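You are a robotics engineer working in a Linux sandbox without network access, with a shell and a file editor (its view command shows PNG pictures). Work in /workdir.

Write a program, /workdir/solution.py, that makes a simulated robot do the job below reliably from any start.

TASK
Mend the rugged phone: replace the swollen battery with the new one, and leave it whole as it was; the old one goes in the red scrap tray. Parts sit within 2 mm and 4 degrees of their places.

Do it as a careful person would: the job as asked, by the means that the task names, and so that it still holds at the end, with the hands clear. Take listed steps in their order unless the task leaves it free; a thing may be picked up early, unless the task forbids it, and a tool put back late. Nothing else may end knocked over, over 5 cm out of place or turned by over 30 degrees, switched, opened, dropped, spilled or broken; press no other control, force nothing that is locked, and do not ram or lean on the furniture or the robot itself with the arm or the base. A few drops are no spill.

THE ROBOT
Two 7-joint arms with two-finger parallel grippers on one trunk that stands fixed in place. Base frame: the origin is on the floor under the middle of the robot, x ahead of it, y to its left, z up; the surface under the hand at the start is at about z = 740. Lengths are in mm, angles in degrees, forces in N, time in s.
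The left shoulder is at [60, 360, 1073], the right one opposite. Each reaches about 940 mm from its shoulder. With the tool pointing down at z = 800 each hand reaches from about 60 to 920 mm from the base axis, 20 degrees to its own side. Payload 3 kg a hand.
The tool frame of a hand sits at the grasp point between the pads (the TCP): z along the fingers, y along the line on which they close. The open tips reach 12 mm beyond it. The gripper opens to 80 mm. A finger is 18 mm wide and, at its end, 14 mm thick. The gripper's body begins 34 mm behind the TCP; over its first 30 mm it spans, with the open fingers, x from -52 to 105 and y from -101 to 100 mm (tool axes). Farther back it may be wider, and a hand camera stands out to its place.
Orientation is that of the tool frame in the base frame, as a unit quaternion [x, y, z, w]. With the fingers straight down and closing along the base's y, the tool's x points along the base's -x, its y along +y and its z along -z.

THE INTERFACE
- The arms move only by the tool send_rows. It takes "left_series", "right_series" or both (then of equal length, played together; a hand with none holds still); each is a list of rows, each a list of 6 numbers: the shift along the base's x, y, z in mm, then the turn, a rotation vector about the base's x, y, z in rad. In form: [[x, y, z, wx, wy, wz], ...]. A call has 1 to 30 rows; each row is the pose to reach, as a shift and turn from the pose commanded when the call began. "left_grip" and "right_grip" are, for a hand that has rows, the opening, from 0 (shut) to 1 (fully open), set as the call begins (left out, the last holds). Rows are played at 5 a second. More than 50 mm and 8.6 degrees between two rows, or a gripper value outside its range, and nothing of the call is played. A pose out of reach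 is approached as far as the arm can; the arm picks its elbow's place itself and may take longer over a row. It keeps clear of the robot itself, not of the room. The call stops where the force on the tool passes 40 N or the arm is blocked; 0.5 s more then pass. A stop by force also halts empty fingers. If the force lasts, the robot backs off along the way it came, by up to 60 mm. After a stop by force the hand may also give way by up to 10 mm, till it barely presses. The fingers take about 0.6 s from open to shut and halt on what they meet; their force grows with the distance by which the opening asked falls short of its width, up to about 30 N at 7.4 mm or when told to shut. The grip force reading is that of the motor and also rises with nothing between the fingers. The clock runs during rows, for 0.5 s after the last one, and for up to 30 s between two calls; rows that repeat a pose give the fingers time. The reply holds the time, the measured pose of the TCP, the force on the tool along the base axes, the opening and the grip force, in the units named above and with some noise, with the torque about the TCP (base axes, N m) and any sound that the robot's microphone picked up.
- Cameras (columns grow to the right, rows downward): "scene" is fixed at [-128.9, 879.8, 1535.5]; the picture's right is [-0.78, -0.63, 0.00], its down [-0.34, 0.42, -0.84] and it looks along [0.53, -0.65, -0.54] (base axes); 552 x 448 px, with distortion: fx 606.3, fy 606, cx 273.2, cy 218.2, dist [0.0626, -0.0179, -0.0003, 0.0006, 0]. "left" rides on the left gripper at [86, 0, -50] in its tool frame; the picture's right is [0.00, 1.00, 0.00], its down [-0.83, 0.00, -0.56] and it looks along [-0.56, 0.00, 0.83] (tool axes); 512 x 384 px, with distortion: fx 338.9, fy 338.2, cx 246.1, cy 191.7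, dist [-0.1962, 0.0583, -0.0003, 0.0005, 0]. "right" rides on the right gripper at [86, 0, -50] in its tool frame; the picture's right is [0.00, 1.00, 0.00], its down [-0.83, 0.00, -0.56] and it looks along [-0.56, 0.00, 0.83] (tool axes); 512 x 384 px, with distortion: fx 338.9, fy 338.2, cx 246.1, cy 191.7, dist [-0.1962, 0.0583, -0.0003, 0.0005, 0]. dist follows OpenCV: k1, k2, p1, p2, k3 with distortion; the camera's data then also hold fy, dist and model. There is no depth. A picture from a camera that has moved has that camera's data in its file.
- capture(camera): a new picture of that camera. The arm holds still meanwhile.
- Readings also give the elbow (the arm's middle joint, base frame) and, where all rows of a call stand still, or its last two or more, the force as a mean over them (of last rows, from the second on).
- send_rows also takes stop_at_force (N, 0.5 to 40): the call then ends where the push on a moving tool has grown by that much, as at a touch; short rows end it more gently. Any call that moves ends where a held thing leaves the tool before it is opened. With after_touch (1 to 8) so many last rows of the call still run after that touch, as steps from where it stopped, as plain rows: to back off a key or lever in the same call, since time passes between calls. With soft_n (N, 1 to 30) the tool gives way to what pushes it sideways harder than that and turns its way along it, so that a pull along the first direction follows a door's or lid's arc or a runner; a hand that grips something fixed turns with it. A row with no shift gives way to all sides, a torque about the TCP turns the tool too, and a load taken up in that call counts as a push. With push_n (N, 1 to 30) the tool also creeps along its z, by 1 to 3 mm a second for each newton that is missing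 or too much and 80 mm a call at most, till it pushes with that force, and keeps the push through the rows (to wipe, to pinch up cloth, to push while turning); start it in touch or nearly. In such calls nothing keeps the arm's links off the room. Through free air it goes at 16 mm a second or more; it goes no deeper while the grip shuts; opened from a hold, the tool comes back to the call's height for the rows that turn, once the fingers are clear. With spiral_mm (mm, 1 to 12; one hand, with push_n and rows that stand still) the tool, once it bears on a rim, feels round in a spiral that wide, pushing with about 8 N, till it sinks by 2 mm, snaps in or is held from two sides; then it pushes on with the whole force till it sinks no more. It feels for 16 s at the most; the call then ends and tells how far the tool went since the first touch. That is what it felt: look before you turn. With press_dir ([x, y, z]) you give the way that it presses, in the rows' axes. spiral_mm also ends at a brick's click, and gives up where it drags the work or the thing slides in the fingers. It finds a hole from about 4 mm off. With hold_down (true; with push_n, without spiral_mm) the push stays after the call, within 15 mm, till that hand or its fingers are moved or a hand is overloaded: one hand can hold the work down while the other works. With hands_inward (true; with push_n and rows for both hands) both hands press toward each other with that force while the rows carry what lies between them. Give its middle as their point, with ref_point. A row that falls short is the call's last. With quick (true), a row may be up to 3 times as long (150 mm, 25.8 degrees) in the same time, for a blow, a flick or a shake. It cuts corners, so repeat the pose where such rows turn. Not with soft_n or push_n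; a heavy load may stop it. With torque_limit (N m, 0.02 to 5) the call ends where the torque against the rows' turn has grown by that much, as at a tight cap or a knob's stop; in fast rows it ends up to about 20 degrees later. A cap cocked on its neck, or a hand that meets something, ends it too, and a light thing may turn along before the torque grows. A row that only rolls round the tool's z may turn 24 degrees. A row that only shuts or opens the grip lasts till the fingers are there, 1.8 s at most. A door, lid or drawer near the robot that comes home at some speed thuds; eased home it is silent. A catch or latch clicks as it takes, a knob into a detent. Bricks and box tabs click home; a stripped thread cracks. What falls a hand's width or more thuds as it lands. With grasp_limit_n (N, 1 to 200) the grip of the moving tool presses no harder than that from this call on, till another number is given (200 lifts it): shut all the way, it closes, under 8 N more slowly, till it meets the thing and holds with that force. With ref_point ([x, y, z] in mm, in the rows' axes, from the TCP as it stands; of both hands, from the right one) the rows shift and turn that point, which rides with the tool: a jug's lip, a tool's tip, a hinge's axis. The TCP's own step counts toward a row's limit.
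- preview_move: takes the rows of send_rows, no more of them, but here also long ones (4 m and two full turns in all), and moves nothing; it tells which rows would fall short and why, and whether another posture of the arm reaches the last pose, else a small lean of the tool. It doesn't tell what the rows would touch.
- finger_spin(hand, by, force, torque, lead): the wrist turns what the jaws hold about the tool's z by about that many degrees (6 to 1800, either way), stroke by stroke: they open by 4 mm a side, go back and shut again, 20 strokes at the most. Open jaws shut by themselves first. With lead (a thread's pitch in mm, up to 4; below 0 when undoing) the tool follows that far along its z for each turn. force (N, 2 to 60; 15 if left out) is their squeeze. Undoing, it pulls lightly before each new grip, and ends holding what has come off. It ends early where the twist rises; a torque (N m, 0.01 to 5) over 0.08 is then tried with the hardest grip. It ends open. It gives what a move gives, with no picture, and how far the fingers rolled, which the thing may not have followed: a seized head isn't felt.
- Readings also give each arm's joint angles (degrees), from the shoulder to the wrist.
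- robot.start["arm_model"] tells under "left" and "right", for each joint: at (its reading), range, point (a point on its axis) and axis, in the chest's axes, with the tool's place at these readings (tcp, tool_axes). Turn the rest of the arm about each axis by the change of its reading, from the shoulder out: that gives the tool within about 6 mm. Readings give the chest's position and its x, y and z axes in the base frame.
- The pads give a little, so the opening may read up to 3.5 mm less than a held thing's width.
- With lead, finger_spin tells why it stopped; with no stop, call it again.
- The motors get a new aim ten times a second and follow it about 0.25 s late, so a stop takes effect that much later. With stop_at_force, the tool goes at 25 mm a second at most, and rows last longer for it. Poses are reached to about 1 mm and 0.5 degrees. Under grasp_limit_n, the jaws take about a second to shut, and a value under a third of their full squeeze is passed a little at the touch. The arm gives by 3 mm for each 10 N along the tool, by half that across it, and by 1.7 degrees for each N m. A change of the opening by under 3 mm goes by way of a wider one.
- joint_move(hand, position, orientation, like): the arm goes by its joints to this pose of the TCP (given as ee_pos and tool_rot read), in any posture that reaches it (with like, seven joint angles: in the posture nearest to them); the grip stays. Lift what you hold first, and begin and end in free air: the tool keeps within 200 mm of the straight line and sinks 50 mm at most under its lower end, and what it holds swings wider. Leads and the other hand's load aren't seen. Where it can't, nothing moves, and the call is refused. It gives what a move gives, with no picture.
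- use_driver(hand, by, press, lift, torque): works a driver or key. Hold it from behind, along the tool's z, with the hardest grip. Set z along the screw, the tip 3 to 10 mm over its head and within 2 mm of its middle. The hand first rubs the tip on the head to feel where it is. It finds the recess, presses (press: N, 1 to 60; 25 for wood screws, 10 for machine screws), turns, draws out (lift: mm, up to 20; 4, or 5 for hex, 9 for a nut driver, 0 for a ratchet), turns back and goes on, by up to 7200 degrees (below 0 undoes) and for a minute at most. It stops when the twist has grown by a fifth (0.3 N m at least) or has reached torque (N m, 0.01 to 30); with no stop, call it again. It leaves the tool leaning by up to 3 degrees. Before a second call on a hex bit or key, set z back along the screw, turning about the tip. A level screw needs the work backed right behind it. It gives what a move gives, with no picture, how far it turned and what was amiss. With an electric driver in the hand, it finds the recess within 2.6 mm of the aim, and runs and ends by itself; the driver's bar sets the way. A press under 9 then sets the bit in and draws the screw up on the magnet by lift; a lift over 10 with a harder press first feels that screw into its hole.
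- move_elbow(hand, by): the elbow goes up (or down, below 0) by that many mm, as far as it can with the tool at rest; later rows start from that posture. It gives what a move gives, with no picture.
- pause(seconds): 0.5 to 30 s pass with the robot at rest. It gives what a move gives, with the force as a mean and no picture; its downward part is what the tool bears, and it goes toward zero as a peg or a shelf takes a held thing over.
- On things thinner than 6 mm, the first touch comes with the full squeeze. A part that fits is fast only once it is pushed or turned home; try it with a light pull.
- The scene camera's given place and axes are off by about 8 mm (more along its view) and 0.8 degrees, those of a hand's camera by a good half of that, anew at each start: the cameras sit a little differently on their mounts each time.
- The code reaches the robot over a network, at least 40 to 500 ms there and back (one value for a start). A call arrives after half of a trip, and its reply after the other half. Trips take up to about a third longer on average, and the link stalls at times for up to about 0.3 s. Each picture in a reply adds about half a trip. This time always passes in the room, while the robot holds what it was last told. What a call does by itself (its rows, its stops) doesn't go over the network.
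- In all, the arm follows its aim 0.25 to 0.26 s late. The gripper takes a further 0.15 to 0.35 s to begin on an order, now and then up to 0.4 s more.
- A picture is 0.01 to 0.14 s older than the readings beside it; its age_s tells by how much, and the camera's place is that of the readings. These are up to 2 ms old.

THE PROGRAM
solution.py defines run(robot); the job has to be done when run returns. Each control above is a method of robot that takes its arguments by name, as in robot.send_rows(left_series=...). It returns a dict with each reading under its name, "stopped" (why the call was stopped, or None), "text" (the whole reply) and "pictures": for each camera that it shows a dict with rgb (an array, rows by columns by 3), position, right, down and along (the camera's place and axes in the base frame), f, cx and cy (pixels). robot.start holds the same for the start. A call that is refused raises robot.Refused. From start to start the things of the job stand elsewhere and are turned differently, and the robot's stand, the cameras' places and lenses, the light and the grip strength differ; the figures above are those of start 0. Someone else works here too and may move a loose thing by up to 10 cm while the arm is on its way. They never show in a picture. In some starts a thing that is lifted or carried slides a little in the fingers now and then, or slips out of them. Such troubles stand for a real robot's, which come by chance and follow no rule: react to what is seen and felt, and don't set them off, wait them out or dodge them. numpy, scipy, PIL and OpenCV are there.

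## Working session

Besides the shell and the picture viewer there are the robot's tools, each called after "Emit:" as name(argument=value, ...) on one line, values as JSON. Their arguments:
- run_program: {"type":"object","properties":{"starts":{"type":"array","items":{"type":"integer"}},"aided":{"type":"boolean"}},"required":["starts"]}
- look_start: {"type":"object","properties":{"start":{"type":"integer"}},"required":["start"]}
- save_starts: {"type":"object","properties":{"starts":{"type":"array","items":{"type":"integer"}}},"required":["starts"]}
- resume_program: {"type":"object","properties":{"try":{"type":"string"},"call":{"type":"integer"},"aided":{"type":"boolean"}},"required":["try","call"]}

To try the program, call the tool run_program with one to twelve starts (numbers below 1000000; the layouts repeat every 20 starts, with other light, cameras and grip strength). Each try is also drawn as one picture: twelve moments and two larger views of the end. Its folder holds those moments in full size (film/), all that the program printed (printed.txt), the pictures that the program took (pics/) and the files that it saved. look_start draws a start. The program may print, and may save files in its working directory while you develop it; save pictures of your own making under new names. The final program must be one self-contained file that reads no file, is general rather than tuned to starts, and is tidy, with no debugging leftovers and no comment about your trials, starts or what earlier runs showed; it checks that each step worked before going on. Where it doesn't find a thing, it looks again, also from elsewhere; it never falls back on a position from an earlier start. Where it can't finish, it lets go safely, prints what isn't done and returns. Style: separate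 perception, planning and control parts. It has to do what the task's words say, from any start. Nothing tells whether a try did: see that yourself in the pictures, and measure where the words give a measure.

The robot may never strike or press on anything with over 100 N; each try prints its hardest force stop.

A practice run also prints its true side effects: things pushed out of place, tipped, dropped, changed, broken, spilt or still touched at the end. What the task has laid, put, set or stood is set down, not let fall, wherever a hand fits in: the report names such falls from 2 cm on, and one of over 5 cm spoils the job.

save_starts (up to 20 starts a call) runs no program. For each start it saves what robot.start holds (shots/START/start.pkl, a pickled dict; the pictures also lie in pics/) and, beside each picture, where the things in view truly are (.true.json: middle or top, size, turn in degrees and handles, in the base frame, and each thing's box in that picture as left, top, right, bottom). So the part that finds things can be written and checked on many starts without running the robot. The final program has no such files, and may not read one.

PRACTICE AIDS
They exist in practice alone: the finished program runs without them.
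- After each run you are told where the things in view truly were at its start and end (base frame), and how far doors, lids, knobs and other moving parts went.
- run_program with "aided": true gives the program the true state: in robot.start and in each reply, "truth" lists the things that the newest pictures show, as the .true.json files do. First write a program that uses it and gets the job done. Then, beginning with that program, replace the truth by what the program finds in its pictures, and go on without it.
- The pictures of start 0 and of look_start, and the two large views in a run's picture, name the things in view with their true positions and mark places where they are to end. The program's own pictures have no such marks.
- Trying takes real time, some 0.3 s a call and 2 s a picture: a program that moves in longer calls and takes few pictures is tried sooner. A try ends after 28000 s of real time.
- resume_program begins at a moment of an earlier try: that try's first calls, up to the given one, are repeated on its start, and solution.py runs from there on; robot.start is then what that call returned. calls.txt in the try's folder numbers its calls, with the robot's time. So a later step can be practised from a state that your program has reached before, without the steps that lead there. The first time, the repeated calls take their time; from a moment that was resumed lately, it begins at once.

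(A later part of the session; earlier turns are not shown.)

Emit:
run_program(starts=[0], aided=true)

```text
start 0: the program ran to its end; ended at 193 s after 101 calls; force stops 0; side effects: none; picture: runs/010_start0/film.png
truly, at the start (base frame, mm): new battery middle [403.0, 195.0, 762.0], turned -90.0 degrees; phone back cover middle [467.0, 75.0, 771.0], turned -90.0 degrees; scrap red top [401.0, -60.0, 753.0], turned -90.0 degrees; rugged phone middle [483.0, 75.0, 766.0], turned -90.0 degrees; phone repair board middle [473.0, 75.0, 750.0], turned -90.0 degrees; red scrap tray middle [401.0, -60.0, 760.0], turned -90.0 degrees; rugged phone leaflet middle [794.0, 95.0, 873.0], turned -97.0 degrees; red staff t-shirt middle [402.0, 581.0, 782.0]
truly, at the end (base frame, mm): new battery middle [403.0, 195.0, 762.0], turned -90.0 degrees; phone back cover middle [467.0, 75.0, 771.0], turned -90.0 degrees; scrap red top [401.0, -60.0, 753.0], turned -90.0 degrees; rugged phone middle [483.0, 75.0, 766.0], turned -90.0 degrees; phone repair board middle [473.0, 75.0, 750.0], turned -90.0 degrees; red scrap tray middle [401.0, -60.0, 760.0], turned -90.0 degrees; rugged phone leaflet middle [794.0, 95.0, 873.0], turned -97.0 degrees
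            t=102.0 cmd=[482.1, 57.2, 856.4] pos=[482.9, 57.7, 856.2] rpy=[0.0, 0.0, 0.0] F=[0.0, 0.2, 0.0] T=[0.01, 0.0, -0.02] w=80.0 gf=0.0 stop=False []
RES dither2 [[-0.2, -0.2, 0.2], [-0.6, 0.2, 0.3], [0.2, 0.6, -0.6], [-0.1, -0.3, 0.9]]
               t=112.7 cmd=[484.7, 79.1, 858.1] pos=[484.7, 78.2, 858.0] rpy=[0.0, 0.0, 0.0] F=[-1.0, 0.0, -1.0] T=[0.0, -0.01, -0.02] w=80.0 gf=0.1 stop=False []
RES dither2 [[-0.2, 1.3, -0.3], [-0.2, -0.4, 0.2], [-0.1, -0.3, 0.2], [0.1, 0.0, -0.5]]
               t=123.5 cmd=[465.9, 137.3, 864.3] pos=[466.4, 137.1, 864.3] rpy=[0.0, 0.0, 0.0] F=[-0.5, 0.0, -0.1] T=[-0.02, -0.01, 0.04] w=80.0 gf=0.1 stop=False []
RES dither2 [[-0.1, -0.0, -0.3], [0.1, 0.2, -0.1], [-0.2, 0.2, 0.5], [-0.5, -0.2, -0.0]]
               t=134.3 cmd=[455.6, 86.4, 858.2] pos=[455.6, 85.8, 858.0] rpy=[0.0, 0.0, 0.0] F=[0.2, -0.3, 0.5] T=[-0.02, -0.02, -0.01] w=80.0 gf=0.0 stop=False []
RES dither2 [[0.1, 0.7, -0.0], [0.5, -0.0, 0.3], [-0.3, 0.5, 0.2], [0.5, -0.2, -0.5]]
               t=145.1 cmd=[474.5, 49.1, 858.9] pos=[473.8, 48.3, 858.9] rpy=[0.0, 0.0, 0.0] F=[-0.9, -0.9, -0.5] T=[-0.04, -0.04, 0.03] w=80.0 gf=0.0 stop=False []
RES dither2 [[-0.2, 0.2, 0.2], [0.1, 0.4, 0.3], [0.9, -0.2, -0.4], [-0.5, -0.3, 0.7]]
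               t=155.8 cmd=[498.2, 31.3, 873.2] pos=[498.8, 32.0, 872.6] rpy=[0.0, 0.0, 0.0] F=[-0.2, -0.3, -0.5] T=[-0.01, 0.0, 0.0] w=80.0 gf=0.1 stop=False []
RES descend [[-0.4, -0.1, 8.0], [-0.3, -0.2, 5.5], [-0.1, 0.3, 2.7], [0.5, -0.5, -0.3]]
               t=163.7 cmd=[433.7, 128.2, 874.9] pos=[433.3, 129.1, 874.3] rpy=[-0.1, 0.0, 0.0] F=[0.4, 0.1, -0.3] T=[0.0, -0.04, -0.04] w=80.0 gf=0.1 stop=False []
RES descend [[0.5, -1.2, 8.6], [-0.4, 0.4, 5.8], [-0.0, -0.4, 2.8], [0.2, 0.3, -0.6]]
               t=171.1 cmd=[446.1, 135.2, 867.6] pos=[446.2, 135.4, 868.3] rpy=[0.0, 0.0, 0.0] F=[-0.2, -0.9, -0.1] T=[0.0, 0.02, -0.03] w=80.0 gf=0.1 stop=False []
RES descend [[0.4, -0.1, 9.6], [-0.7, 0.1, 6.0], [0.4, -0.0, 3.4], [-0.2, -0.7, 0.4]]
               t=178.8 cmd=[453.9, 19.0, 871.5] pos=[454.4, 18.8, 871.8] rpy=[0.1, 0.0, 0.0] F=[-0.4, 0.3, -0.2] T=[-0.04, -0.01, 0.02] w=80.0 gf=0.1 stop=False []
RES descend [[-0.2, 0.7, 9.6], [-0.1, 0.8, 6.2], [-0.5, -0.9, 2.8], [0.2, 0.8, -0.0]]
               t=186.3 cmd=[490.7, 31.9, 867.5] pos=[490.8, 31.9, 868.0] rpy=[0.0, 0.0, 0.0] F=[0.7, -0.1, 0.6] T=[0.0, -0.03, 0.01] w=80.0 gf=0.1 stop=False []
RES descend [[-0.1, -0.3, 9.0], [0.2, -0.1, 6.2], [0.2, -0.2, 3.3], [-0.7, 0.2, 0.7]]
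```

View /workdir/my/m.png

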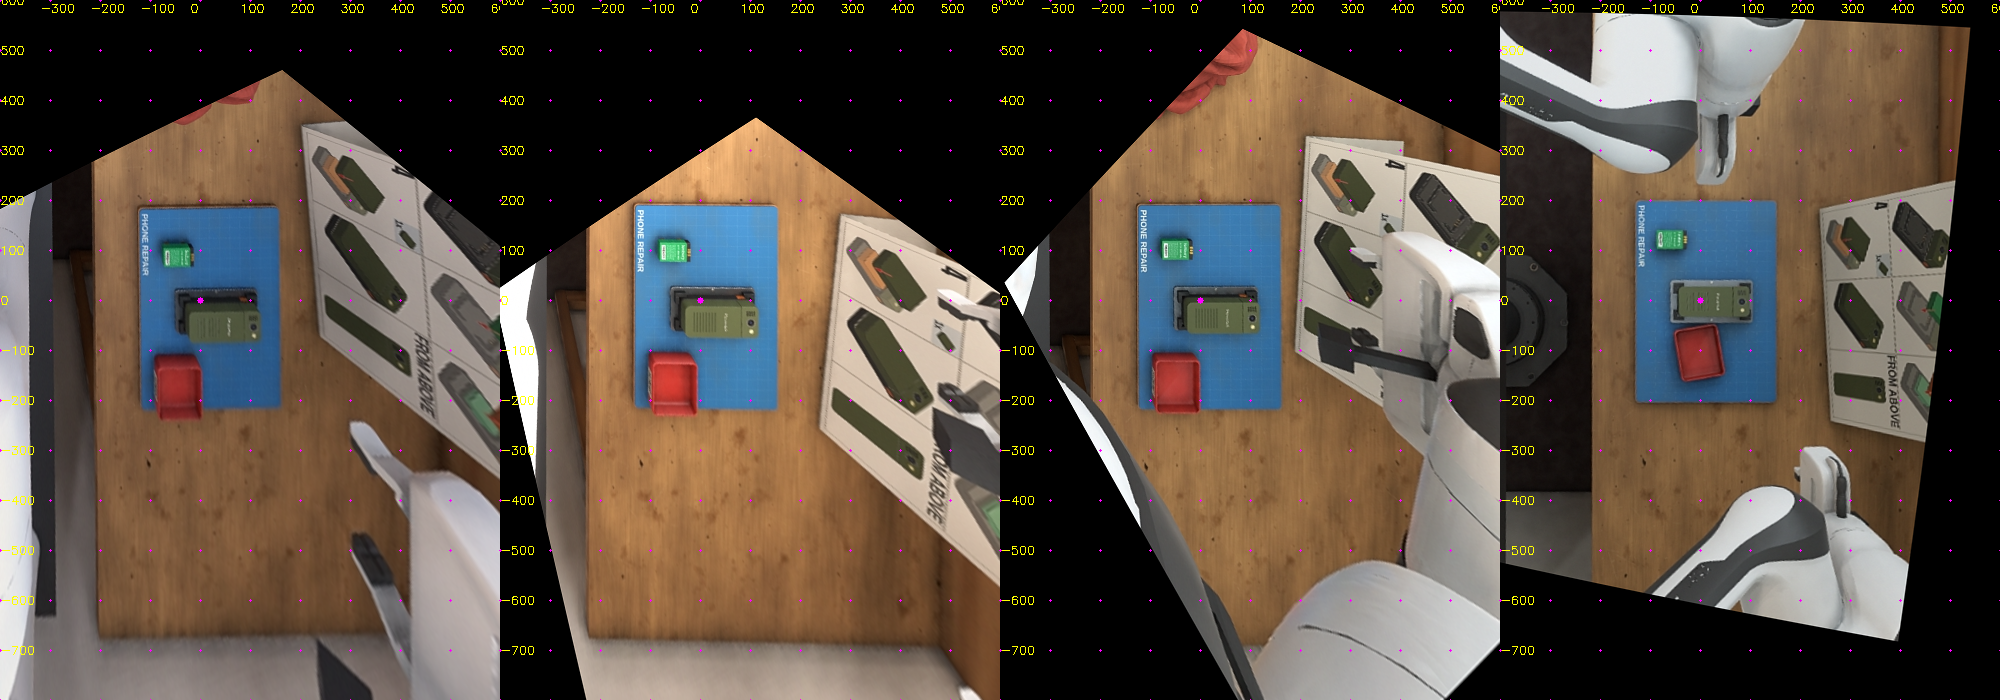

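```bash
cd /workdir; grep RES runs/010_start0/printed.txt
```

```text
RES plain [[0.6, 0.0, -0.5], [0.6, 0.2, 0.7], [-0.9, 0.2, -0.3], [0.0, -0.4, 0.1]]
RES plain [[-0.2, -0.4, -0.4], [0.5, 0.3, -0.4], [-0.4, -0.5, 0.7], [0.6, 0.4, -0.4]]
RES plain [[0.3, 0.3, 0.6], [0.3, 0.3, 0.6], [-0.6, -0.3, -0.4], [0.3, 0.5, -0.5]]
RES plain [[0.1, 0.1, 0.7], [-0.0, 0.2, -0.4], [0.6, -0.8, -0.2], [-0.1, 0.1, 0.8]]
RES plain [[-0.1, 0.1, -0.1], [-0.1, 0.1, -0.1], [0.6, -0.6, -0.1], [0.0, 0.1, -0.2]]
RES dither [[-0.8, 1.5, -0.3], [-0.1, 0.2, -0.1], [-0.4, -1.1, -0.0], [0.9, 1.0, 0.3]]
RES dither [[0.7, 0.2, 0.9], [-0.8, -0.8, -0.4], [0.1, -0.4, -0.2], [0.6, -0.0, 0.6]]
RES dither [[-0.8, 0.0, 0.4], [0.6, 0.1, 0.2], [0.1, -0.2, -0.3], [0.1, -0.4, -0.2]]
RES dither [[0.1, -1.1, 0.4], [-0.3, 0.1, 0.0], [0.5, 0.2, -0.1], [-0.4, -0.8, -0.1]]
RES dither [[-0.1, -0.4, -0.1], [-0.6, -0.2, -0.0], [0.5, -0.1, -0.0], [-0.2, -0.1, 0.1]]
RES dither2 [[-0.2, -0.2, 0.2], [-0.6, 0.2, 0.3], [0.2, 0.6, -0.6], [-0.1, -0.3, 0.9]]
RES dither2 [[-0.2, 1.3, -0.3], [-0.2, -0.4, 0.2], [-0.1, -0.3, 0.2], [0.1, 0.0, -0.5]]
RES dither2 [[-0.1, -0.0, -0.3], [0.1, 0.2, -0.1], [-0.2, 0.2, 0.5], [-0.5, -0.2, -0.0]]
RES dither2 [[0.1, 0.7, -0.0], [0.5, -0.0, 0.3], [-0.3, 0.5, 0.2], [0.5, -0.2, -0.5]]
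RES dither2 [[-0.2, 0.2, 0.2], [0.1, 0.4, 0.3], [0.9, -0.2, -0.4], [-0.5, -0.3, 0.7]]
RES descend [[-0.4, -0.1, 8.0], [-0.3, -0.2, 5.5], [-0.1, 0.3, 2.7], [0.5, -0.5, -0.3]]
RES descend [[0.5, -1.2, 8.6], [-0.4, 0.4, 5.8], [-0.0, -0.4, 2.8], [0.2, 0.3, -0.6]]
RES descend [[0.4, -0.1, 9.6], [-0.7, 0.1, 6.0], [0.4, -0.0, 3.4], [-0.2, -0.7, 0.4]]
RES descend [[-0.2, 0.7, 9.6], [-0.1, 0.8, 6.2], [-0.5, -0.9, 2.8], [0.2, 0.8, -0.0]]
RES descend [[-0.1, -0.3, 9.0], [0.2, -0.1, 6.2], [0.2, -0.2, 3.3], [-0.7, 0.2, 0.7]]
```

```bash
cd /workdir; cat > aided1.py <<'EOF'
import numpy as np, cv2, json, pickle
from scipy.spatial.transform import Rotation as Rot
DOWN = Rot.from_quat([0, 1, 0, 0])
def orient(yaw=0, pitch=0):
    return Rot.from_euler('z', yaw, degrees=True) * Rot.from_euler('y', pitch, degrees=True) * DOWN
KNOWN = ('time_s', 'left_ee', 'right_ee', 'left_tool', 'right_tool', 'left_force:', 'right_force:', 'left_torque', 'right_torque', 'left_gr', 'right_gr', 'left_joint', 'right_joint', 'left_elbow', 'right_elbow', 'chest', 'left joints', 'right joints','left_mean','right_mean','right_still')
T={}; SHOTS=[]
class Arm:
    def __init__(s, robot, hand):
        s.r, s.h = robot, hand; s.last = robot.start; s.sync()
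    def sync(s): s.p, s.R = s.pos, s.rot
    pos = property(lambda s: np.array(s.last[s.h + '_ee_pos'], float))
    rot = property(lambda s: Rot.from_quat(s.last[s.h + '_tool_rot']))
    width = property(lambda s: s.last[s.h + '_grip_width'])
    def log(s, tag):
        l = s.last; h = s.h; e = (s.rot * DOWN.inv()).as_euler('xyz', degrees=True)
        ex=[x[:130] for x in l['text'].split('\n') if not x.startswith(KNOWN)]
        print(f"{h[0]} {tag:8s} t={l['time_s']:.1f} pos={l[h+'_ee_pos']} err={np.round(s.pos-s.p,1).tolist()} rpy={np.round(e,1).tolist()} F={l.get(h+'_mean force',l[h+'_force'])} w={l[h+'_grip_width']} gf={l[h+'_grasp_force']} {ex}")
    def go(s, p=None, R=None, step=40, turn=8, grip=None, hold=0, tag='', free=True, **kw):
        p = s.p if p is None else np.array(p, float); R = s.R if R is None else R
        d = p - s.p; w = (R * s.R.inv()).as_rotvec()
        n = max(1, int(np.ceil(np.linalg.norm(d) / step)), int(np.ceil(np.degrees(np.linalg.norm(w)) / turn)))
        if n + hold > 30:
            s.go(s.p + d / 2, Rot.from_rotvec(w / 2) * s.R, step, turn, grip, 0, tag, free, **kw)
            if s.last['stopped']: return s.last
            return s.go(p, R, step, turn, grip, hold, tag, free, **kw)
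        rows = [[float(x) for x in np.r_[d, w] * k / n] for k in range(1, n + 1)]; rows += [rows[-1]] * hold
        a = {s.h + '_series': rows}
        if grip is not None: a[s.h + '_grip'] = float(grip) / 80
        s.last = s.r.send_rows(**a, **kw); s.p, s.R = p, R
        s.log(tag)
        if s.last['stopped'] or (free and np.linalg.norm(s.pos - p) > 2.0): s.p = s.pos
        if (s.rot * R.inv()).magnitude() > 0.02: s.R = s.rot
        note(s.last, s)
        return s.last
    def look(s, target, dist, R, tag='', grip=None):
        along = R.apply([-0.56, 0, 0.83]); along /= np.linalg.norm(along)
        s.go(np.array(target, float) - along * dist - R.apply([86, 0, -50]), R, hold=1, tag=tag, grip=grip)
        s.snap(tag)
    def snap(s, tag):
        r = s.r.capture(camera=s.h); note(r, s)
        pic=dict(r['pictures'][s.h]); pic['rgb']=cv2.imencode('.png',pic['rgb'])[1]
        SHOTS.append(dict(tag=tag, pic=pic, truth=r['truth'], reading={k:v for k,v in s.last.items() if k not in ('truth','pictures','text')}))
def note(r, arm):
    t=r.get('truth') or []
    if isinstance(t,dict): t=t['things']
    for x in t:
        if 'centre' not in x or 'yaw' not in x: continue
        o=T.get(x['name'])
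        if o is None or np.linalg.norm(np.array(o['centre'])-x['centre'])>1.5 or abs(o['yaw']-x['yaw'])>1 or o['tilt']!=x['tilt']:
            print('      TRUTH',x['name'],x['centre'],x['yaw'],x['tilt'],'rel',np.round(np.array(x['centre'])-arm.pos,1).tolist())
        T[x['name']]=x
def cen(n): return np.array(T[n]['centre'],float)
def yaw(n): return (T[n]['yaw']+90+180)%360-180
def foot(n): return T[n]['foot_top_z'][0]
class Lost(Exception): pass
def run(robot):
    try: job(robot)
    except Lost as e: print('LOST',e)
    pickle.dump(SHOTS,open('shots.pkl','wb'))
def job(robot):
    L = Arm(robot, 'left'); H = Arm(robot, 'right'); note(robot.start, L)
    B = cen('phone repair board'); park=[450,B[1]-400,1050]
    H.go(park, orient(170), tag='park', grip=20)
    L.look([B[0],B[1],749],440,orient(0,20),'overview')
    ph=cen('rugged phone')+[0,0,12]
    for y,p,d in ((0,20,180),(45,0,170),(0,-15,170),(-80,0,160),(0,0,165)): L.look(ph,d,orient(y,p),'calib')
    def hold():
        ph=cen('rugged phone'); hp=np.array([ph[0]+58,ph[1],793.])
        H.go(hp+[35,0,110], orient(180,-25), tag='hover')
        H.go(hp+[0,0,6], step=25, hold=1, tag='near')
        H.go(hp+[0,0,-5], step=1.5, stop_at_force=2, tag='touch')
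        H.go(hold=3, push_n=8, hold_down=True, press_dir=[0,0,-1], tag='hold', free=False)
    def unhold():
        H.go(H.p+[8,0,25], step=12, tag='off'); H.go(H.p+[27,0,85], tag='off'); H.go(park, orient(170), tag='park')
    def check(n):
        if L.width<20: raise Lost(n)
    def pick(n, w, dx=0, lean=0, pull=False):
        for k in range(3):
            c=cen(n); L.go([c[0]-5,c[1],foot(n)+90], orient(0,0), hold=1, grip=80, tag='look'); L.snap('look '+n)
            if np.linalg.norm(cen(n)-c)<5: break
        c=cen(n); a=np.radians(yaw(n)); zg=foot(n)+1.0+12*np.cos(np.radians(lean))+9*np.sin(np.radians(lean))
        g=np.array([c[0]+dx*np.cos(a),c[1]+dx*np.sin(a),zg])
        L.go(g+[0,0,22], orient(yaw(n),-lean), grip=w+7, hold=1, tag='above'); L.snap('above '+n)
        L.go(g, step=4, stop_at_force=4, tag='descend')
        L.go(grip=0, hold=4, tag='shut'); L.snap('held0 '+n)
        if pull:
            hold(); L.go(L.p+[0,0,8], step=1, hold=1, tag='pull'); check(n); unhold()
        L.go([L.p[0],L.p[1],783+zg-foot(n) if not pull else 783+zg-764], step=8, hold=1, tag='lift'); L.snap('held1 '+n); check(n)
    def put(n, xy, z, w, R=None):
        off=L.pos-cen(n)
        if R is not None: off[:2]=0
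        L.go([xy[0]+off[0],xy[1]+off[1],L.p[2]], R, step=25, hold=1, tag='carry'); L.snap('held2 '+n); check(n)
        L.go(L.p+[0,0,z-3-foot(n)], step=3, stop_at_force=2, tag='down'); check(n)
        L.go(grip=w+8, hold=3, tag='open')
        L.go(L.p+[0,0,30], step=15, tag='up')
        L.go(L.p+[0,0,45], hold=1, tag='up', grip=80); L.snap('placed '+n)
    def spot(taken):
        for dx,dy in ((60,110),(60,-110),(-60,-110),(60,-160),(60,160)):
            p=B[:2]+[dx,dy]
            if all(np.linalg.norm(p-q)>r for q,r in taken): return p
    def insert(n, w, seat, snapfit):
        tgt=cen('rugged phone')[:2]+[-15.6,0]
        if R0.get(n): pass
        L.go([tgt[0],tgt[1],L.p[2]], orient(0,0), step=25, hold=1, tag='carry'); L.snap('held2 '+n); check(n)
        off=L.pos-cen(n); off[1]=0
        if abs(off[0])<1.2: off[0]=0
        gz=L.pos[2]-foot(n)
        p=np.array([tgt[0]+off[0],tgt[1],seat+gz+(8 if n!='phone back cover' else 16)])
        L.go(p, step=5, hold=1, tag='hover')
        for k in range(3):
            e=(p-L.pos)*[1,1,0]
            if np.linalg.norm(e)<0.35: break
            L.go(L.p+e*0.5, hold=1, tag='fine')
        L.snap('held3 '+n)
        L.go([L.p[0],L.p[1],seat+gz-3], step=1.5, stop_at_force=2, tag='down'); check(n)
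        print('   gap',L.pos[2]-seat-gz)
        if L.pos[2]-seat-gz>2.5:
            L.go(hold=5, push_n=12 if snapfit else 6, spiral_mm=3, tag='SPIRAL', free=False); L.sync()
        elif snapfit:
            L.go(hold=8, push_n=16, tag='push', free=False); L.sync()
        print('   gap',L.pos[2]-seat-gz)
        L.snap('held4 '+n)
        L.go(grip=w+8, hold=3, tag='open')
        L.go(L.p+[0,0,30], step=15, tag='up')
        L.go(L.p+[0,0,45], hold=1, tag='up', grip=80); L.snap('placed '+n)
    R0={}
    s1=spot([(cen('red scrap tray')[:2],125),(cen('new battery')[:2],90)])
    pick('phone back cover',58,-16,11,True); put('phone back cover',s1,749,58)
    s2=spot([(cen('red scrap tray')[:2],105),(cen('new battery')[:2],75),(s1,90)])
    L.go([ph[0]-20,ph[1],850],orient(),tag='look',hold=1); L.snap('phone')
    pick('inner seal lid',46,-12,11,True); put('inner seal lid',s2,749,46)
    c=cen('red scrap tray'); L.go([c[0],c[1],880],orient(),tag='look',hold=1); L.snap('tray')
    L.go([ph[0]-20,ph[1],850],orient(),tag='look',hold=1); L.snap('phone')
    pick('swollen battery',36)
    put('swollen battery',cen('red scrap tray')[:2],753,36,orient((yaw('red scrap tray')+130)%180-130))
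    L.go([ph[0]-20,ph[1],850],orient(),tag='look',hold=1); L.snap('phone')
    pick('new battery',36); insert('new battery',36,764,False)
    pick('inner seal lid',46); insert('inner seal lid',46,764,True)
    pick('phone back cover',58); insert('phone back cover',58,764,True)
    L.look([B[0],B[1],749],440,orient(0,20),'overview')
EOF
cp aided1.py solution.py
```

```text
(no output)
```

Emit:
run_program(starts=[1,2,3,6,9,14], aided=true)

```text
start 1: the program ran to its end; ended at 164 s after 117 calls; force stops 0; side effects: none; picture: runs/011_start1/film.png
truly, at the start (base frame, mm): new battery middle [403.0, 45.0, 762.0], turned -90.0 degrees; phone back cover middle [467.0, -75.0, 771.0], turned -90.0 degrees; scrap red top [401.0, -210.0, 753.0], turned -90.0 degrees; rugged phone leaflet middle [773.0, -88.0, 873.0], turned -97.0 degrees; red scrap tray middle [401.0, -210.0, 760.0], turned -90.0 degrees; rugged phone middle [483.0, -75.0, 766.0], turned -90.0 degrees; phone repair board middle [473.0, -75.0, 750.0], turned -90.0 degrees
truly, at the end (base frame, mm): new battery middle [467.0, -75.0, 773.0], turned -91.0 degrees; inner seal lid middle [569.0, -235.0, 755.0], turned -99.0 degrees; phone back cover middle [532.0, 36.0, 756.0], turned -90.0 degrees; swollen battery middle [401.0, -210.0, 758.0], turned -90.0 degrees; scrap red top [401.0, -210.0, 753.0], turned -90.0 degrees; rugged phone middle [483.0, -75.0, 769.0], turned -90.0 degrees; phone repair board middle [473.0, -75.0, 750.0], turned -90.0 degrees; red scrap tray middle [401.0, -210.0, 760.0], turned -90.0 degrees; rugged phone leaflet middle [773.0, -88.0, 873.0], turned -97.0 degrees
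ne     t=137.0 pos=[466.2, -70.5, 785.7] err=[0.4, 1.1, 1.7] rpy=[0.2, 0.0, 0.0] F=[0.3, -0.1, 2.8] w=35.5 gf=24.1 []
l fine     t=138.1 pos=[466.0, -70.8, 785.6] err=[-0.1, -0.0, -0.1] rpy=[0.3, 0.0, 0.0] F=[1.2, 2.3, 1.7] w=35.5 gf=24.1 []
      TRUTH rugged phone [483.0, -72.0, 769.0] -93.0 4 rel [17.0, -1.2, -16.6]
l down     t=139.6 pos=[465.9, -70.7, 785.7] err=[-0.2, 0.0, 12.7] rpy=[0.2, 0.1, 0.0] F=[0.5, 1.3, 0.5] w=35.5 gf=23.4 ["stopped in row 3 (left hand): the force on the tool changed by as much as was asked; the commanded pose now lies on the row's line"]
      TRUTH rugged phone [483.0, -72.0, 769.0] -93.0 3 rel [17.1, -1.3, -16.7]
   gap 9.700000000000045
l SPIRAL   t=149.4 pos=[465.8, -74.8, 781.4] err=[-0.1, -4.1, -4.3] rpy=[0.6, 0.1, -1.1] F=[-0.59, 0.34, 5.08] w=35.5 gf=23.9 ['the left tool went since the first touch: [0.0, -4.2, -4.2]', 'stopped in row 6 (left hand): it sank and bears again, or is held from two sides; the commanded pose is now the measured one']
      TRUTH new battery [467.0, -75.0, 774.0] -91.0 2 rel [1.2, -0.2, -7.4]
      TRUTH rugged phone [483.0, -75.0, 769.0] -90.0 3 rel [17.2, -0.2, -12.4]
   gap 5.399999999999977
l open     t=151.8 pos=[465.8, -74.8, 781.4] err=[0.0, 0.0, 0.0] rpy=[0.6, 0.1, -1.1] F=[-0.02, 0.13, 0.03] w=44.5 gf=0.0 []
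      TRUTH new battery [467.0, -75.0, 773.0] -91.0 3 rel [1.2, -0.2, -8.4]
l up       t=152.9 pos=[465.9, -74.5, 810.0] err=[0.1, 0.3, -1.4] rpy=[0.6, 0.1, -1.1] F=[-1.0, -0.7, 0.0] w=44.5 gf=0.0 []
l up       t=154.2 pos=[466.2, -75.3, 854.4] err=[0.4, -0.5, -2.0] rpy=[0.6, 0.0, -1.1] F=[0.9, -0.1, 0.4] w=80.2 gf=0.0 []
l look     t=156.1 pos=[527.7, -183.4, 840.8] err=[-1.3, 0.6, 1.8] rpy=[-0.0, 0.1, -0.1] F=[0.6, -0.3, 0.4] w=80.2 gf=0.2 []
l above    t=157.7 pos=[535.5, -183.5, 782.8] err=[1.5, 0.5, -1.2] rpy=[-0.1, -0.1, -3.3] F=[-0.2, -0.3, -0.1] w=53.0 gf=0.0 []
      TRUTH inner seal lid [568.0, -236.0, 755.0] -100.0 0 rel [32.5, -52.5, -27.8]
l descend  t=159.7 pos=[535.6, -184.2, 773.0] err=[1.6, -0.2, 11.0] rpy=[-0.2, -0.2, -3.3] F=[0.6, 0.6, 0.7] w=53.0 gf=0.0 ["stopped in row 5 (left hand): the force on the tool changed by as much as was asked; the commanded pose now lies on the row's line"]
l shut     t=162.0 pos=[535.5, -184.3, 773.2] err=[-0.1, -0.1, 0.2] rpy=[-0.2, -0.2, -3.3] F=[0.14, 0.21, 0.13] w=0.0 gf=14.4 []
l lift     t=163.8 pos=[535.3, -184.6, 796.5] err=[-0.3, -0.4, 0.5] rpy=[-0.2, -0.2, -3.3] F=[-0.6, -0.4, -0.9] w=0.0 gf=14.4 []
LOST inner seal lid

start 2: the program ran to its end; ended at 214 s after 155 calls; force stops 0; side effects: none; picture: runs/011_start2/film.png
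truly, at the start (base frame, mm): new battery middle [453.0, 245.0, 762.0], turned -90.0 degrees; phone back cover middle [517.0, 125.0, 771.0], turned -90.0 degrees; scrap red top [451.0, -10.0, 753.0], turned -90.0 degrees; red staff t-shirt middle [452.0, 631.0, 782.0]; red scrap tray middle [451.0, -10.0, 760.0], turned -90.0 degrees; rugged phone leaflet middle [796.0, 225.0, 873.0], turned -89.0 degrees; rugged phone middle [533.0, 125.0, 766.0], turned -90.0 degrees; phone repair board middle [523.0, 125.0, 750.0], turned -90.0 degrees
truly, at the end (base frame, mm): phone back cover middle [518.0, 125.0, 771.0], turned -90.0 degrees; swollen battery middle [451.0, -9.0, 758.0], turned -89.0 degrees; scrap red top [451.0, -10.0, 753.0], turned -90.0 degrees; rugged phone middle [534.0, 125.0, 766.0], turned -90.0 degrees; phone repair board middle [523.0, 125.0, 750.0], turned -90.0 degrees; red scrap tray middle [451.0, -10.0, 760.0], turned -90.0 degrees; rugged phone leaflet middle [796.0, 225.0, 873.0], turned -89.0 degrees
39.8] err=[-0.1, -0.7, 0.8] rpy=[-0.1, 0.1, -0.1] F=[0.7, 0.5, -0.1] w=79.7 gf=0.0 []
l above    t=185.5 pos=[582.7, 234.3, 784.9] err=[-0.3, -0.7, 0.9] rpy=[-0.1, 0.2, -0.1] F=[-0.1, 0.4, -0.3] w=65.1 gf=0.1 []
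l descend  t=187.8 pos=[582.8, 234.7, 763.1] err=[-0.2, -0.3, 1.1] rpy=[-0.1, 0.2, -0.1] F=[-0.7, -0.1, 0.0] w=65.1 gf=0.1 []
l shut     t=189.9 pos=[582.8, 235.0, 763.1] err=[-0.2, 0.0, 1.1] rpy=[-0.1, 0.2, -0.1] F=[0.08, -0.01, 0.13] w=57.2 gf=24.6 []
l lift     t=192.2 pos=[583.0, 235.1, 797.1] err=[0.0, 0.1, 1.1] rpy=[-0.1, 0.2, -0.1] F=[0.1, 1.1, -0.3] w=57.2 gf=24.8 []
      TRUTH phone back cover [583.0, 235.0, 790.0] -90.0 0 rel [0.0, -0.1, -7.1]
l carry    t=194.6 pos=[516.7, 124.6, 797.5] err=[-0.7, -0.4, 1.5] rpy=[-0.1, 0.2, -0.1] F=[-0.6, -0.5, -0.3] w=57.2 gf=24.6 []
      TRUTH phone back cover [517.0, 125.0, 791.0] -90.0 0 rel [0.3, 0.4, -6.5]
l hover    t=196.1 pos=[516.5, 124.7, 794.9] err=[-0.9, -0.3, 1.4] rpy=[-0.1, 0.2, -0.1] F=[0.2, -0.4, -0.4] w=57.2 gf=24.4 []
      TRUTH phone back cover [517.0, 125.0, 788.0] -90.0 0 rel [0.5, 0.3, -6.9]
l fine     t=197.2 pos=[517.5, 125.5, 794.8] err=[-0.3, 0.3, 1.3] rpy=[-0.1, 0.2, -0.1] F=[0.4, 0.3, -1.0] w=57.2 gf=24.8 []
l fine     t=198.3 pos=[517.5, 125.4, 794.9] err=[-0.3, 0.5, 1.4] rpy=[-0.1, 0.2, -0.1] F=[-0.5, 0.3, -0.1] w=57.2 gf=25.1 []
l fine     t=199.4 pos=[517.9, 124.7, 794.9] err=[0.1, 0.0, 1.4] rpy=[-0.1, 0.2, -0.1] F=[0.5, 0.0, 0.0] w=57.2 gf=25.1 []
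l down     t=203.2 pos=[517.5, 125.0, 777.9] err=[-0.2, 0.3, 3.4] rpy=[-0.1, 0.2, -0.1] F=[0.2, -0.1, -0.1] w=57.2 gf=24.7 ['heard: snap', "stopped in row 13 (left hand): the force on the tool changed by as much as was asked; the commanded pose now lies on the row's lin"]
      TRUTH phone back cover [517.0, 125.0, 771.0] -90.0 0 rel [-0.5, 0.0, -6.9]
   gap 0.39999999999997726
l push     t=205.7 pos=[517.7, 124.9, 777.8] err=[0.2, -0.1, -0.1] rpy=[-0.0, 0.2, -0.2] F=[-4.95, 3.37, 15.56] w=57.2 gf=25.0 []
   gap 0.2999999999999545
l open     t=208.9 pos=[517.6, 124.9, 777.9] err=[-0.1, 0.0, 0.1] rpy=[-0.1, 0.2, -0.2] F=[-0.05, 0.12, 0.25] w=66.2 gf=0.1 []
l up       t=210.0 pos=[517.5, 125.0, 801.7] err=[-0.2, 0.1, -6.1] rpy=[-0.1, 0.2, -0.1] F=[-0.4, 0.3, -0.3] w=66.2 gf=0.1 []
l up       t=211.3 pos=[517.9, 124.9, 846.3] err=[0.4, -0.1, -0.4] rpy=[-0.1, 0.2, -0.1] F=[0.5, -0.4, -0.1] w=80.1 gf=0.1 []
l overview t=213.9 pos=[480.5, 125.7, 1099.7] err=[0.3, 0.7, 0.2] rpy=[0.0, 19.8, 0.1] F=[-0.4, 0.2, -0.5] w=80.1 gf=0.0 []

start 3: the program ran to its end; ended at 121 s after 94 calls; force stops 0; side effects: none; picture: runs/011_start3/film.png
truly, at the start (base frame, mm): new battery middle [453.0, 95.0, 762.0], turned -90.0 degrees; phone back cover middle [517.0, -25.0, 771.0], turned -90.0 degrees; scrap red top [451.0, -160.0, 753.0], turned -90.0 degrees; rugged phone leaflet middle [796.0, 74.0, 873.0], turned -87.0 degrees; red scrap tray middle [451.0, -160.0, 760.0], turned -90.0 degrees; rugged phone middle [533.0, -25.0, 766.0], turned -90.0 degrees; phone repair board middle [523.0, -25.0, 750.0], turned -90.0 degrees; red staff t-shirt middle [452.0, 481.0, 782.0]
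truly, at the end (base frame, mm): new battery middle [453.0, 96.0, 762.0], turned -91.0 degrees; inner seal lid middle [583.0, -134.0, 755.0], turned -90.0 degrees; phone back cover middle [584.0, 86.0, 756.0], turned -90.0 degrees; swollen battery middle [451.0, -161.0, 758.0], turned -90.0 degrees; scrap red top [451.0, -160.0, 753.0], turned -90.0 degrees; phone repair board middle [523.0, -25.0, 750.0], turned -90.0 degrees; rugged phone middle [533.0, -25.0, 766.0], turned -90.0 degrees; red scrap tray middle [451.0, -160.0, 760.0], turned -90.0 degrees; rugged phone leaflet middle [796.0, 74.0, 873.0], turned -87.0 degrees; red staff t-shirt middle [452.0, 481.0, 782.0]
6] w=79.8 gf=0.0 []
l look     t=94.3 pos=[512.0, -25.4, 854.6] err=[0.0, -0.4, 0.6] rpy=[0.1, 0.2, -0.1] F=[0.2, 0.2, -0.2] w=79.8 gf=0.0 []
l above    t=95.6 pos=[517.1, -25.5, 800.1] err=[0.1, -0.5, 1.1] rpy=[0.1, 0.2, -0.1] F=[0.3, -0.1, 0.6] w=43.3 gf=0.2 []
l descend  t=97.6 pos=[516.8, -25.7, 777.4] err=[-0.2, -0.7, 0.4] rpy=[0.1, 0.2, -0.1] F=[0.0, -1.0, 0.1] w=43.3 gf=0.1 []
l shut     t=99.5 pos=[516.8, -25.6, 777.5] err=[-0.2, -0.6, 0.5] rpy=[0.1, 0.2, -0.1] F=[-0.01, 0.15, 0.3] w=35.3 gf=37.8 []
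l lift     t=101.1 pos=[517.4, -25.1, 796.1] err=[0.4, -0.1, 0.1] rpy=[0.1, 0.2, -0.1] F=[0.6, 1.1, -0.3] w=35.3 gf=38.4 []
      TRUTH swollen battery [517.0, -25.0, 787.0] -90.0 0 rel [-0.4, 0.1, -9.1]
l carry    t=103.4 pos=[451.3, -160.8, 796.5] err=[0.3, -0.8, 0.5] rpy=[0.1, 0.2, -0.1] F=[-0.5, 0.3, -1.7] w=35.3 gf=38.0 []
      TRUTH swollen battery [451.0, -161.0, 788.0] -90.0 0 rel [-0.3, -0.2, -8.5]
l down     t=106.4 pos=[450.9, -160.8, 766.5] err=[-0.1, -0.8, 3.5] rpy=[0.1, 0.2, -0.1] F=[1.0, 0.6, 0.2] w=35.3 gf=37.9 ["stopped in row 11 (left hand): the force on the tool changed by as much as was asked; the commanded pose now lies on the row's lin"]
      TRUTH swollen battery [451.0, -161.0, 758.0] -90.0 0 rel [0.1, -0.2, -8.5]
l open     t=108.2 pos=[450.8, -160.8, 766.5] err=[-0.1, 0.0, 0.0] rpy=[0.1, 0.2, -0.1] F=[0.01, 0.09, -0.19] w=44.1 gf=0.1 []
l up       t=109.2 pos=[450.6, -160.3, 796.0] err=[-0.3, 0.5, -0.5] rpy=[0.1, 0.2, -0.1] F=[0.5, 0.7, 0.7] w=44.1 gf=0.0 []
l up       t=110.4 pos=[450.5, -159.8, 841.7] err=[-0.4, 1.0, 0.2] rpy=[-0.0, 0.1, -0.1] F=[0.6, -0.8, -0.9] w=80.1 gf=0.1 []
l look     t=112.1 pos=[512.8, -24.0, 850.2] err=[-0.2, 1.0, 0.2] rpy=[-0.0, 0.1, -0.1] F=[-0.3, -0.4, -0.2] w=80.1 gf=0.1 []
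l look     t=113.8 pos=[447.3, 96.6, 847.5] err=[-0.7, 1.6, 0.5] rpy=[-0.0, 0.1, -0.1] F=[-0.2, -0.3, 0.5] w=80.1 gf=0.1 []
l above    t=115.1 pos=[453.1, 95.8, 792.9] err=[0.1, 0.8, 0.9] rpy=[-0.0, 0.1, -0.1] F=[0.0, 0.4, -1.0] w=43.1 gf=0.0 []
l descend  t=117.1 pos=[453.2, 95.2, 770.0] err=[0.2, 0.2, 0.0] rpy=[0.1, 0.2, -0.1] F=[-0.1, 0.6, 0.6] w=43.1 gf=0.1 []
l shut     t=119.0 pos=[453.2, 95.2, 770.1] err=[0.2, 0.2, 0.1] rpy=[0.1, 0.1, -0.1] F=[0.05, -0.23, 0.0] w=35.2 gf=38.1 []
l lift     t=121.3 pos=[452.6, 95.8, 795.7] err=[-0.4, 0.8, -0.3] rpy=[0.0, 0.0, 0.0] F=[0.3, -0.1, 0.1] w=0.0 gf=28.2 ['stopped in row 5 (left hand): the held thing left the tool; the commanded pose is now the measured one']
LOST new battery

start 6: the program crashed; ended at 82 s after 56 calls; force stops 0; side effects: wj seal is still touched; picture: runs/011_start6/film.png
truly, at the start (base frame, mm): new battery middle [503.0, 195.0, 762.0], turned -90.0 degrees; phone back cover middle [567.0, 75.0, 771.0], turned -90.0 degrees; scrap red top [557.0, -24.0, 753.0], turned 100.0 degrees; red scrap tray middle [557.0, -24.0, 760.0], turned 100.0 degrees; red staff t-shirt middle [502.0, 581.0, 782.0]; rugged phone middle [583.0, 75.0, 766.0], turned -90.0 degrees; phone repair board middle [573.0, 75.0, 750.0], turned -90.0 degrees; rugged phone leaflet middle [905.0, 54.0, 873.0], turned -87.0 degrees
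truly, at the end (base frame, mm): inner seal lid middle [566.0, 72.0, 792.0], turned -90.0 degrees; phone back cover middle [633.0, 187.0, 756.0], turned -90.0 degrees; swollen battery middle [567.0, 77.0, 769.0], turned -90.0 degrees; scrap red top [557.0, -22.0, 753.0], turned 100.0 degrees; rugged phone middle [583.0, 77.0, 766.0], turned -90.0 degrees; phone repair board middle [573.0, 77.0, 750.0], turned -90.0 degrees; red scrap tray middle [557.0, -22.0, 760.0], turned 100.0 degrees; rugged phone leaflet middle [905.0, 54.0, 873.0], turned -87.0 degrees
.3, 0.1] F=[3.6, -0.1, -3.3] w=45.4 gf=29.1 ['left hand out of reach, approached as far as the arm can: row 7 (row 7: the arm would meet the other arm; short by 4.0 mm and 0.0 ']
      TRUTH inner seal lid [567.0, 75.0, 771.0] -90.0 1 rel [11.7, -0.3, -8.1]
      TRUTH rugged phone [583.0, 75.0, 767.0] -90.0 1 rel [27.7, -0.3, -12.1]
r off      t=75.0 pos=[650.3, 72.8, 814.0] err=[-0.9, -0.6, -4.1] rpy=[0.3, -23.5, 179.5] F=[-0.9, 0.2, -0.2] w=19.9 gf=0.2 []
      TRUTH inner seal lid [567.0, 75.0, 772.0] -90.0 0 rel [-83.3, 2.2, -42.0]
r off      t=75.8 pos=[650.2, 72.7, 813.9] err=[-27.1, -0.1, -85.1] rpy=[0.4, -23.5, 179.6] F=[-0.1, 0.1, -0.6] w=19.9 gf=0.1 ['right hand out of reach, approached as far as the arm can: row 1 (row 1: the arm is stretched; short by 31.0 mm and 0.0 degrees)']
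r park     t=80.3 pos=[504.6, -184.3, 981.2] err=[54.6, 140.7, -68.8] rpy=[0.8, -6.3, 175.0] F=[0.3, 0.2, -0.2] w=19.9 gf=0.0 ['the right forearm leant on something, up to 176 N', 'heard: pop', 'hardest press of base, trunk or arm so far: 110 N', 'stops so far: 1', 'stopped in row 11 (right hand): the arm was blocked; the commanded pose is now the measured one']
      TRUTH phone repair board [573.0, 77.0, 750.0] -90.0 0 rel [68.4, 261.3, -231.2]
      TRUTH rugged phone [583.0, 76.0, 766.0] -90.0 0 rel [78.4, 260.3, -215.2]
      TRUTH red scrap tray [557.0, -22.0, 760.0] 100.0 0 rel [52.4, 162.3, -221.2]
l lift     t=81.7 pos=[554.3, 71.9, 800.2] err=[-1.0, -3.4, 2.7] rpy=[-0.1, -10.8, 0.1] F=[0.1, -0.4, 0.4] w=45.4 gf=29.4 ['hardest press of base, trunk or arm so far: 110 N', 'stops so far: 1']
      TRUTH inner seal lid [566.0, 72.0, 792.0] -90.0 0 rel [11.7, 0.1, -8.2]
      TRUTH swollen battery [567.0, 77.0, 769.0] -90.0 0 rel [12.7, 5.1, -31.2]
Traceback (most recent call last):
  File "solution.py", line 58, in run
    try: job(robot)
         ~~~^^^^^^^
  File "solution.py", line 132, in job
    pick('inner seal lid',46,-12,11,True); put('inner seal lid',s2,749,46)
                                           ~~~^^^^^^^^^^^^^^^^^^^^^^^^^^^^
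  File "solution.py", line 93, in put
    L.go([xy[0]+off[0],xy[1]+off[1],L.p[2]], R, step=25, hold=1, tag='carry'); L.snap('held2 '+n); check(n)
          ~~^^^
TypeError: 'NoneType' object is not subscriptable

start 9: the program ran to its end; ended at 219 s after 153 calls; force stops 0; side effects: none; picture: runs/011_start9/film.png
truly, at the start (base frame, mm): new battery middle [453.0, 245.0, 762.0], turned -90.0 degrees; phone back cover middle [517.0, 125.0, 771.0], turned -90.0 degrees; scrap red top [580.0, 228.0, 753.0], turned -8.0 degrees; red staff t-shirt middle [452.0, 631.0, 782.0]; rugged phone middle [533.0, 125.0, 766.0], turned -90.0 degrees; rugged phone leaflet middle [848.0, 173.0, 873.0], turned -94.0 degrees; phone repair board middle [523.0, 125.0, 750.0], turned -90.0 degrees; red scrap tray middle [580.0, 228.0, 760.0], turned -8.0 degrees
truly, at the end (base frame, mm): phone back cover middle [517.0, 125.0, 771.0], turned -90.0 degrees; swollen battery middle [581.0, 228.0, 758.0], turned 172.0 degrees; scrap red top [580.0, 228.0, 753.0], turned -8.0 degrees; rugged phone middle [533.0, 125.0, 766.0], turned -90.0 degrees; phone repair board middle [523.0, 126.0, 750.0], turned -90.0 degrees; red scrap tray middle [580.0, 228.0, 760.0], turned -8.0 degrees
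err=[-2.1, -2.8, -1.3] rpy=[0.1, 0.2, 0.1] F=[-0.2, 0.6, -0.3] w=80.0 gf=0.1 []
l above    t=193.1 pos=[585.2, 15.5, 785.6] err=[2.2, 1.5, 1.6] rpy=[-0.1, 0.1, 0.1] F=[-0.1, 0.5, -0.2] w=65.1 gf=0.1 []
l descend  t=195.4 pos=[581.7, 14.4, 762.1] err=[-1.3, 0.4, 0.1] rpy=[-0.1, 0.1, 0.1] F=[0.0, 0.1, -0.2] w=65.1 gf=0.0 []
l shut     t=197.5 pos=[581.7, 14.3, 762.2] err=[-1.3, 0.3, 0.2] rpy=[-0.1, 0.1, 0.1] F=[0.01, -0.09, 0.08] w=57.0 gf=42.8 []
l lift     t=199.9 pos=[582.9, 14.9, 796.0] err=[-0.1, 0.9, 0.0] rpy=[-0.1, 0.1, 0.1] F=[0.2, -0.3, -0.6] w=57.0 gf=42.8 []
      TRUTH phone back cover [584.0, 15.0, 790.0] -90.0 0 rel [1.1, 0.1, -6.0]
l carry    t=202.4 pos=[516.7, 126.2, 795.4] err=[-0.7, 1.2, -0.6] rpy=[-0.1, 0.1, 0.1] F=[-0.6, 0.3, 0.1] w=57.0 gf=42.9 []
      TRUTH phone back cover [518.0, 126.0, 789.0] -90.0 0 rel [1.3, -0.2, -6.4]
l hover    t=203.9 pos=[515.1, 126.1, 793.0] err=[-1.0, 1.1, -0.4] rpy=[-0.1, 0.1, 0.1] F=[0.0, -0.8, -0.1] w=57.0 gf=43.1 []
      TRUTH phone back cover [516.0, 126.0, 787.0] -90.0 0 rel [0.9, -0.1, -6.0]
l fine     t=205.1 pos=[516.0, 125.3, 793.0] err=[-0.6, 0.8, -0.4] rpy=[-0.1, 0.1, 0.1] F=[0.1, 0.0, -0.6] w=57.0 gf=42.8 []
l down     t=206.8 pos=[516.1, 125.3, 791.3] err=[-0.5, 0.8, 16.9] rpy=[-0.1, 0.1, -0.0] F=[0.3, -0.1, -0.2] w=57.0 gf=42.1 ["stopped in row 3 (left hand): the force on the tool changed by as much as was asked; the commanded pose now lies on the row's line"]
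      TRUTH phone back cover [517.0, 125.0, 785.0] -90.0 0 rel [0.9, -0.3, -6.3]
   gap 13.899999999999977
l SPIRAL   t=211.3 pos=[515.1, 125.3, 777.2] err=[-1.0, 0.0, -14.1] rpy=[-0.2, 0.1, 0.1] F=[-0.6, 1.01, 6.65] w=57.0 gf=42.4 ['the left tool went since the first touch: [-1.3, 0.1, -13.3]', 'heard: snap, snap', 'stopped in row 6 (left hand): it sank and bears again, or is held from two sides; the commanded pose is now the measured one']
      TRUTH phone back cover [517.0, 125.0, 771.0] -90.0 0 rel [1.9, -0.3, -6.2]
   gap -0.1999999999999318
l open     t=213.7 pos=[515.1, 125.3, 777.2] err=[0.0, 0.0, 0.0] rpy=[-0.2, 0.1, 0.1] F=[0.02, 0.01, -0.2] w=66.2 gf=0.0 []
l up       t=214.9 pos=[516.9, 124.8, 807.7] err=[1.8, -0.5, 0.5] rpy=[-0.2, 0.1, 0.1] F=[0.7, 0.9, 0.8] w=66.2 gf=0.1 []
l up       t=216.2 pos=[517.1, 126.4, 852.9] err=[2.0, 1.1, 0.7] rpy=[-0.2, 0.1, 0.1] F=[-0.1, 0.3, -0.1] w=80.1 gf=0.1 []
l overview t=219.0 pos=[477.7, 126.0, 1097.6] err=[-2.5, 1.0, -1.9] rpy=[-0.1, 19.9, -0.0] F=[-0.4, 1.4, 0.3] w=80.1 gf=0.0 []

start 14: the program crashed; ended at 78 s after 56 calls; force stops 0; side effects: wj seal is still touched; picture: runs/011_start14/film.png
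truly, at the start (base frame, mm): new battery middle [453.0, 95.0, 762.0], turned -90.0 degrees; phone back cover middle [517.0, -25.0, 771.0], turned -90.0 degrees; scrap red top [528.0, -120.0, 753.0], turned -171.0 degrees; red scrap tray middle [528.0, -120.0, 760.0], turned -171.0 degrees; rugged phone middle [533.0, -25.0, 766.0], turned -90.0 degrees; red staff t-shirt middle [452.0, 481.0, 782.0]; phone repair board middle [523.0, -25.0, 750.0], turned -90.0 degrees; rugged phone leaflet middle [840.0, 62.0, 873.0], turned -81.0 degrees
truly, at the end (base frame, mm): inner seal lid middle [517.0, -25.0, 790.0], turned -90.0 degrees; phone back cover middle [583.0, 84.0, 756.0], turned -90.0 degrees; swollen battery middle [517.0, -24.0, 769.0], turned -90.0 degrees; scrap red top [528.0, -120.0, 753.0], turned -171.0 degrees; rugged phone middle [533.0, -24.0, 766.0], turned -90.0 degrees; phone repair board middle [523.0, -25.0, 750.0], turned -90.0 degrees; red scrap tray middle [528.0, -120.0, 760.0], turned -171.0 degrees; rugged phone leaflet middle [840.0, 62.0, 873.0], turned -81.0 degrees
]
r hover    t=64.1 pos=[625.9, -24.1, 903.8] err=[-0.1, -0.1, 0.8] rpy=[-0.1, -25.1, 179.9] F=[0.2, -0.6, 1.0] w=20.6 gf=0.1 ['heard: pop']
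r near     t=65.9 pos=[591.0, -23.4, 799.5] err=[0.0, 0.6, 0.5] rpy=[-0.2, -25.1, 179.9] F=[0.9, -0.3, 0.6] w=20.6 gf=0.0 []
r touch    t=67.8 pos=[590.9, -23.4, 793.0] err=[-0.1, 0.6, 5.0] rpy=[-0.2, -25.1, 179.9] F=[-1.0, 0.1, -0.2] w=20.6 gf=0.1 ["stopped in row 7 (right hand): the force on the tool changed by as much as was asked; the commanded pose now lies on the row's lin"]
r hold     t=69.1 pos=[590.9, -23.3, 792.9] err=[0.0, 0.1, -0.1] rpy=[-0.1, -25.0, 179.8] F=[-1.66, -0.69, 7.31] w=20.4 gf=0.0 []
l pull     t=71.5 pos=[504.4, -25.8, 787.2] err=[-0.6, -0.8, 0.7] rpy=[0.0, -11.1, -0.2] F=[-0.9, 0.5, 0.4] w=45.3 gf=43.2 []
      TRUTH inner seal lid [517.0, -26.0, 779.0] -90.0 0 rel [12.6, -0.2, -8.2]
      TRUTH rugged phone [533.0, -24.0, 766.0] -90.0 1 rel [28.6, 1.8, -21.2]
r off      t=72.7 pos=[598.4, -24.0, 814.1] err=[-0.5, -0.6, -3.9] rpy=[-0.2, -25.1, 179.9] F=[-0.6, -0.2, 0.1] w=20.6 gf=0.0 []
      TRUTH rugged phone [533.0, -24.0, 766.0] -90.0 0 rel [-65.4, 0.0, -48.1]
r off      t=73.8 pos=[625.6, -24.4, 899.1] err=[0.2, -0.4, 0.0] rpy=[-0.2, -25.0, 179.9] F=[0.3, -0.7, -0.7] w=20.6 gf=0.0 []
r park     t=76.8 pos=[450.0, -424.2, 1050.7] err=[0.0, 0.8, 0.7] rpy=[-0.3, -0.0, 170.0] F=[0.7, 0.0, 0.1] w=20.6 gf=0.0 []
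      TRUTH inner seal lid [518.0, -24.0, 778.0] -90.0 0 rel [68.0, 400.2, -272.7]
l lift     t=77.9 pos=[504.8, -25.0, 798.7] err=[-0.2, 0.0, 1.2] rpy=[0.0, -11.1, -0.2] F=[-0.1, -0.6, -0.4] w=45.3 gf=43.6 []
      TRUTH inner seal lid [517.0, -25.0, 790.0] -90.0 0 rel [12.2, 0.0, -8.7]
      TRUTH swollen battery [517.0, -24.0, 769.0] -90.0 0 rel [12.2, 1.0, -29.7]
Traceback (most recent call last):
  File "solution.py", line 58, in run
    try: job(robot)
         ~~~^^^^^^^
  File "solution.py", line 132, in job
    pick('inner seal lid',46,-12,11,True); put('inner seal lid',s2,749,46)
                                           ~~~^^^^^^^^^^^^^^^^^^^^^^^^^^^^
  File "solution.py", line 93, in put
    L.go([xy[0]+off[0],xy[1]+off[1],L.p[2]], R, step=25, hold=1, tag='carry'); L.snap('held2 '+n); check(n)
          ~~^^^
TypeError: 'NoneType' object is not subscriptable
```

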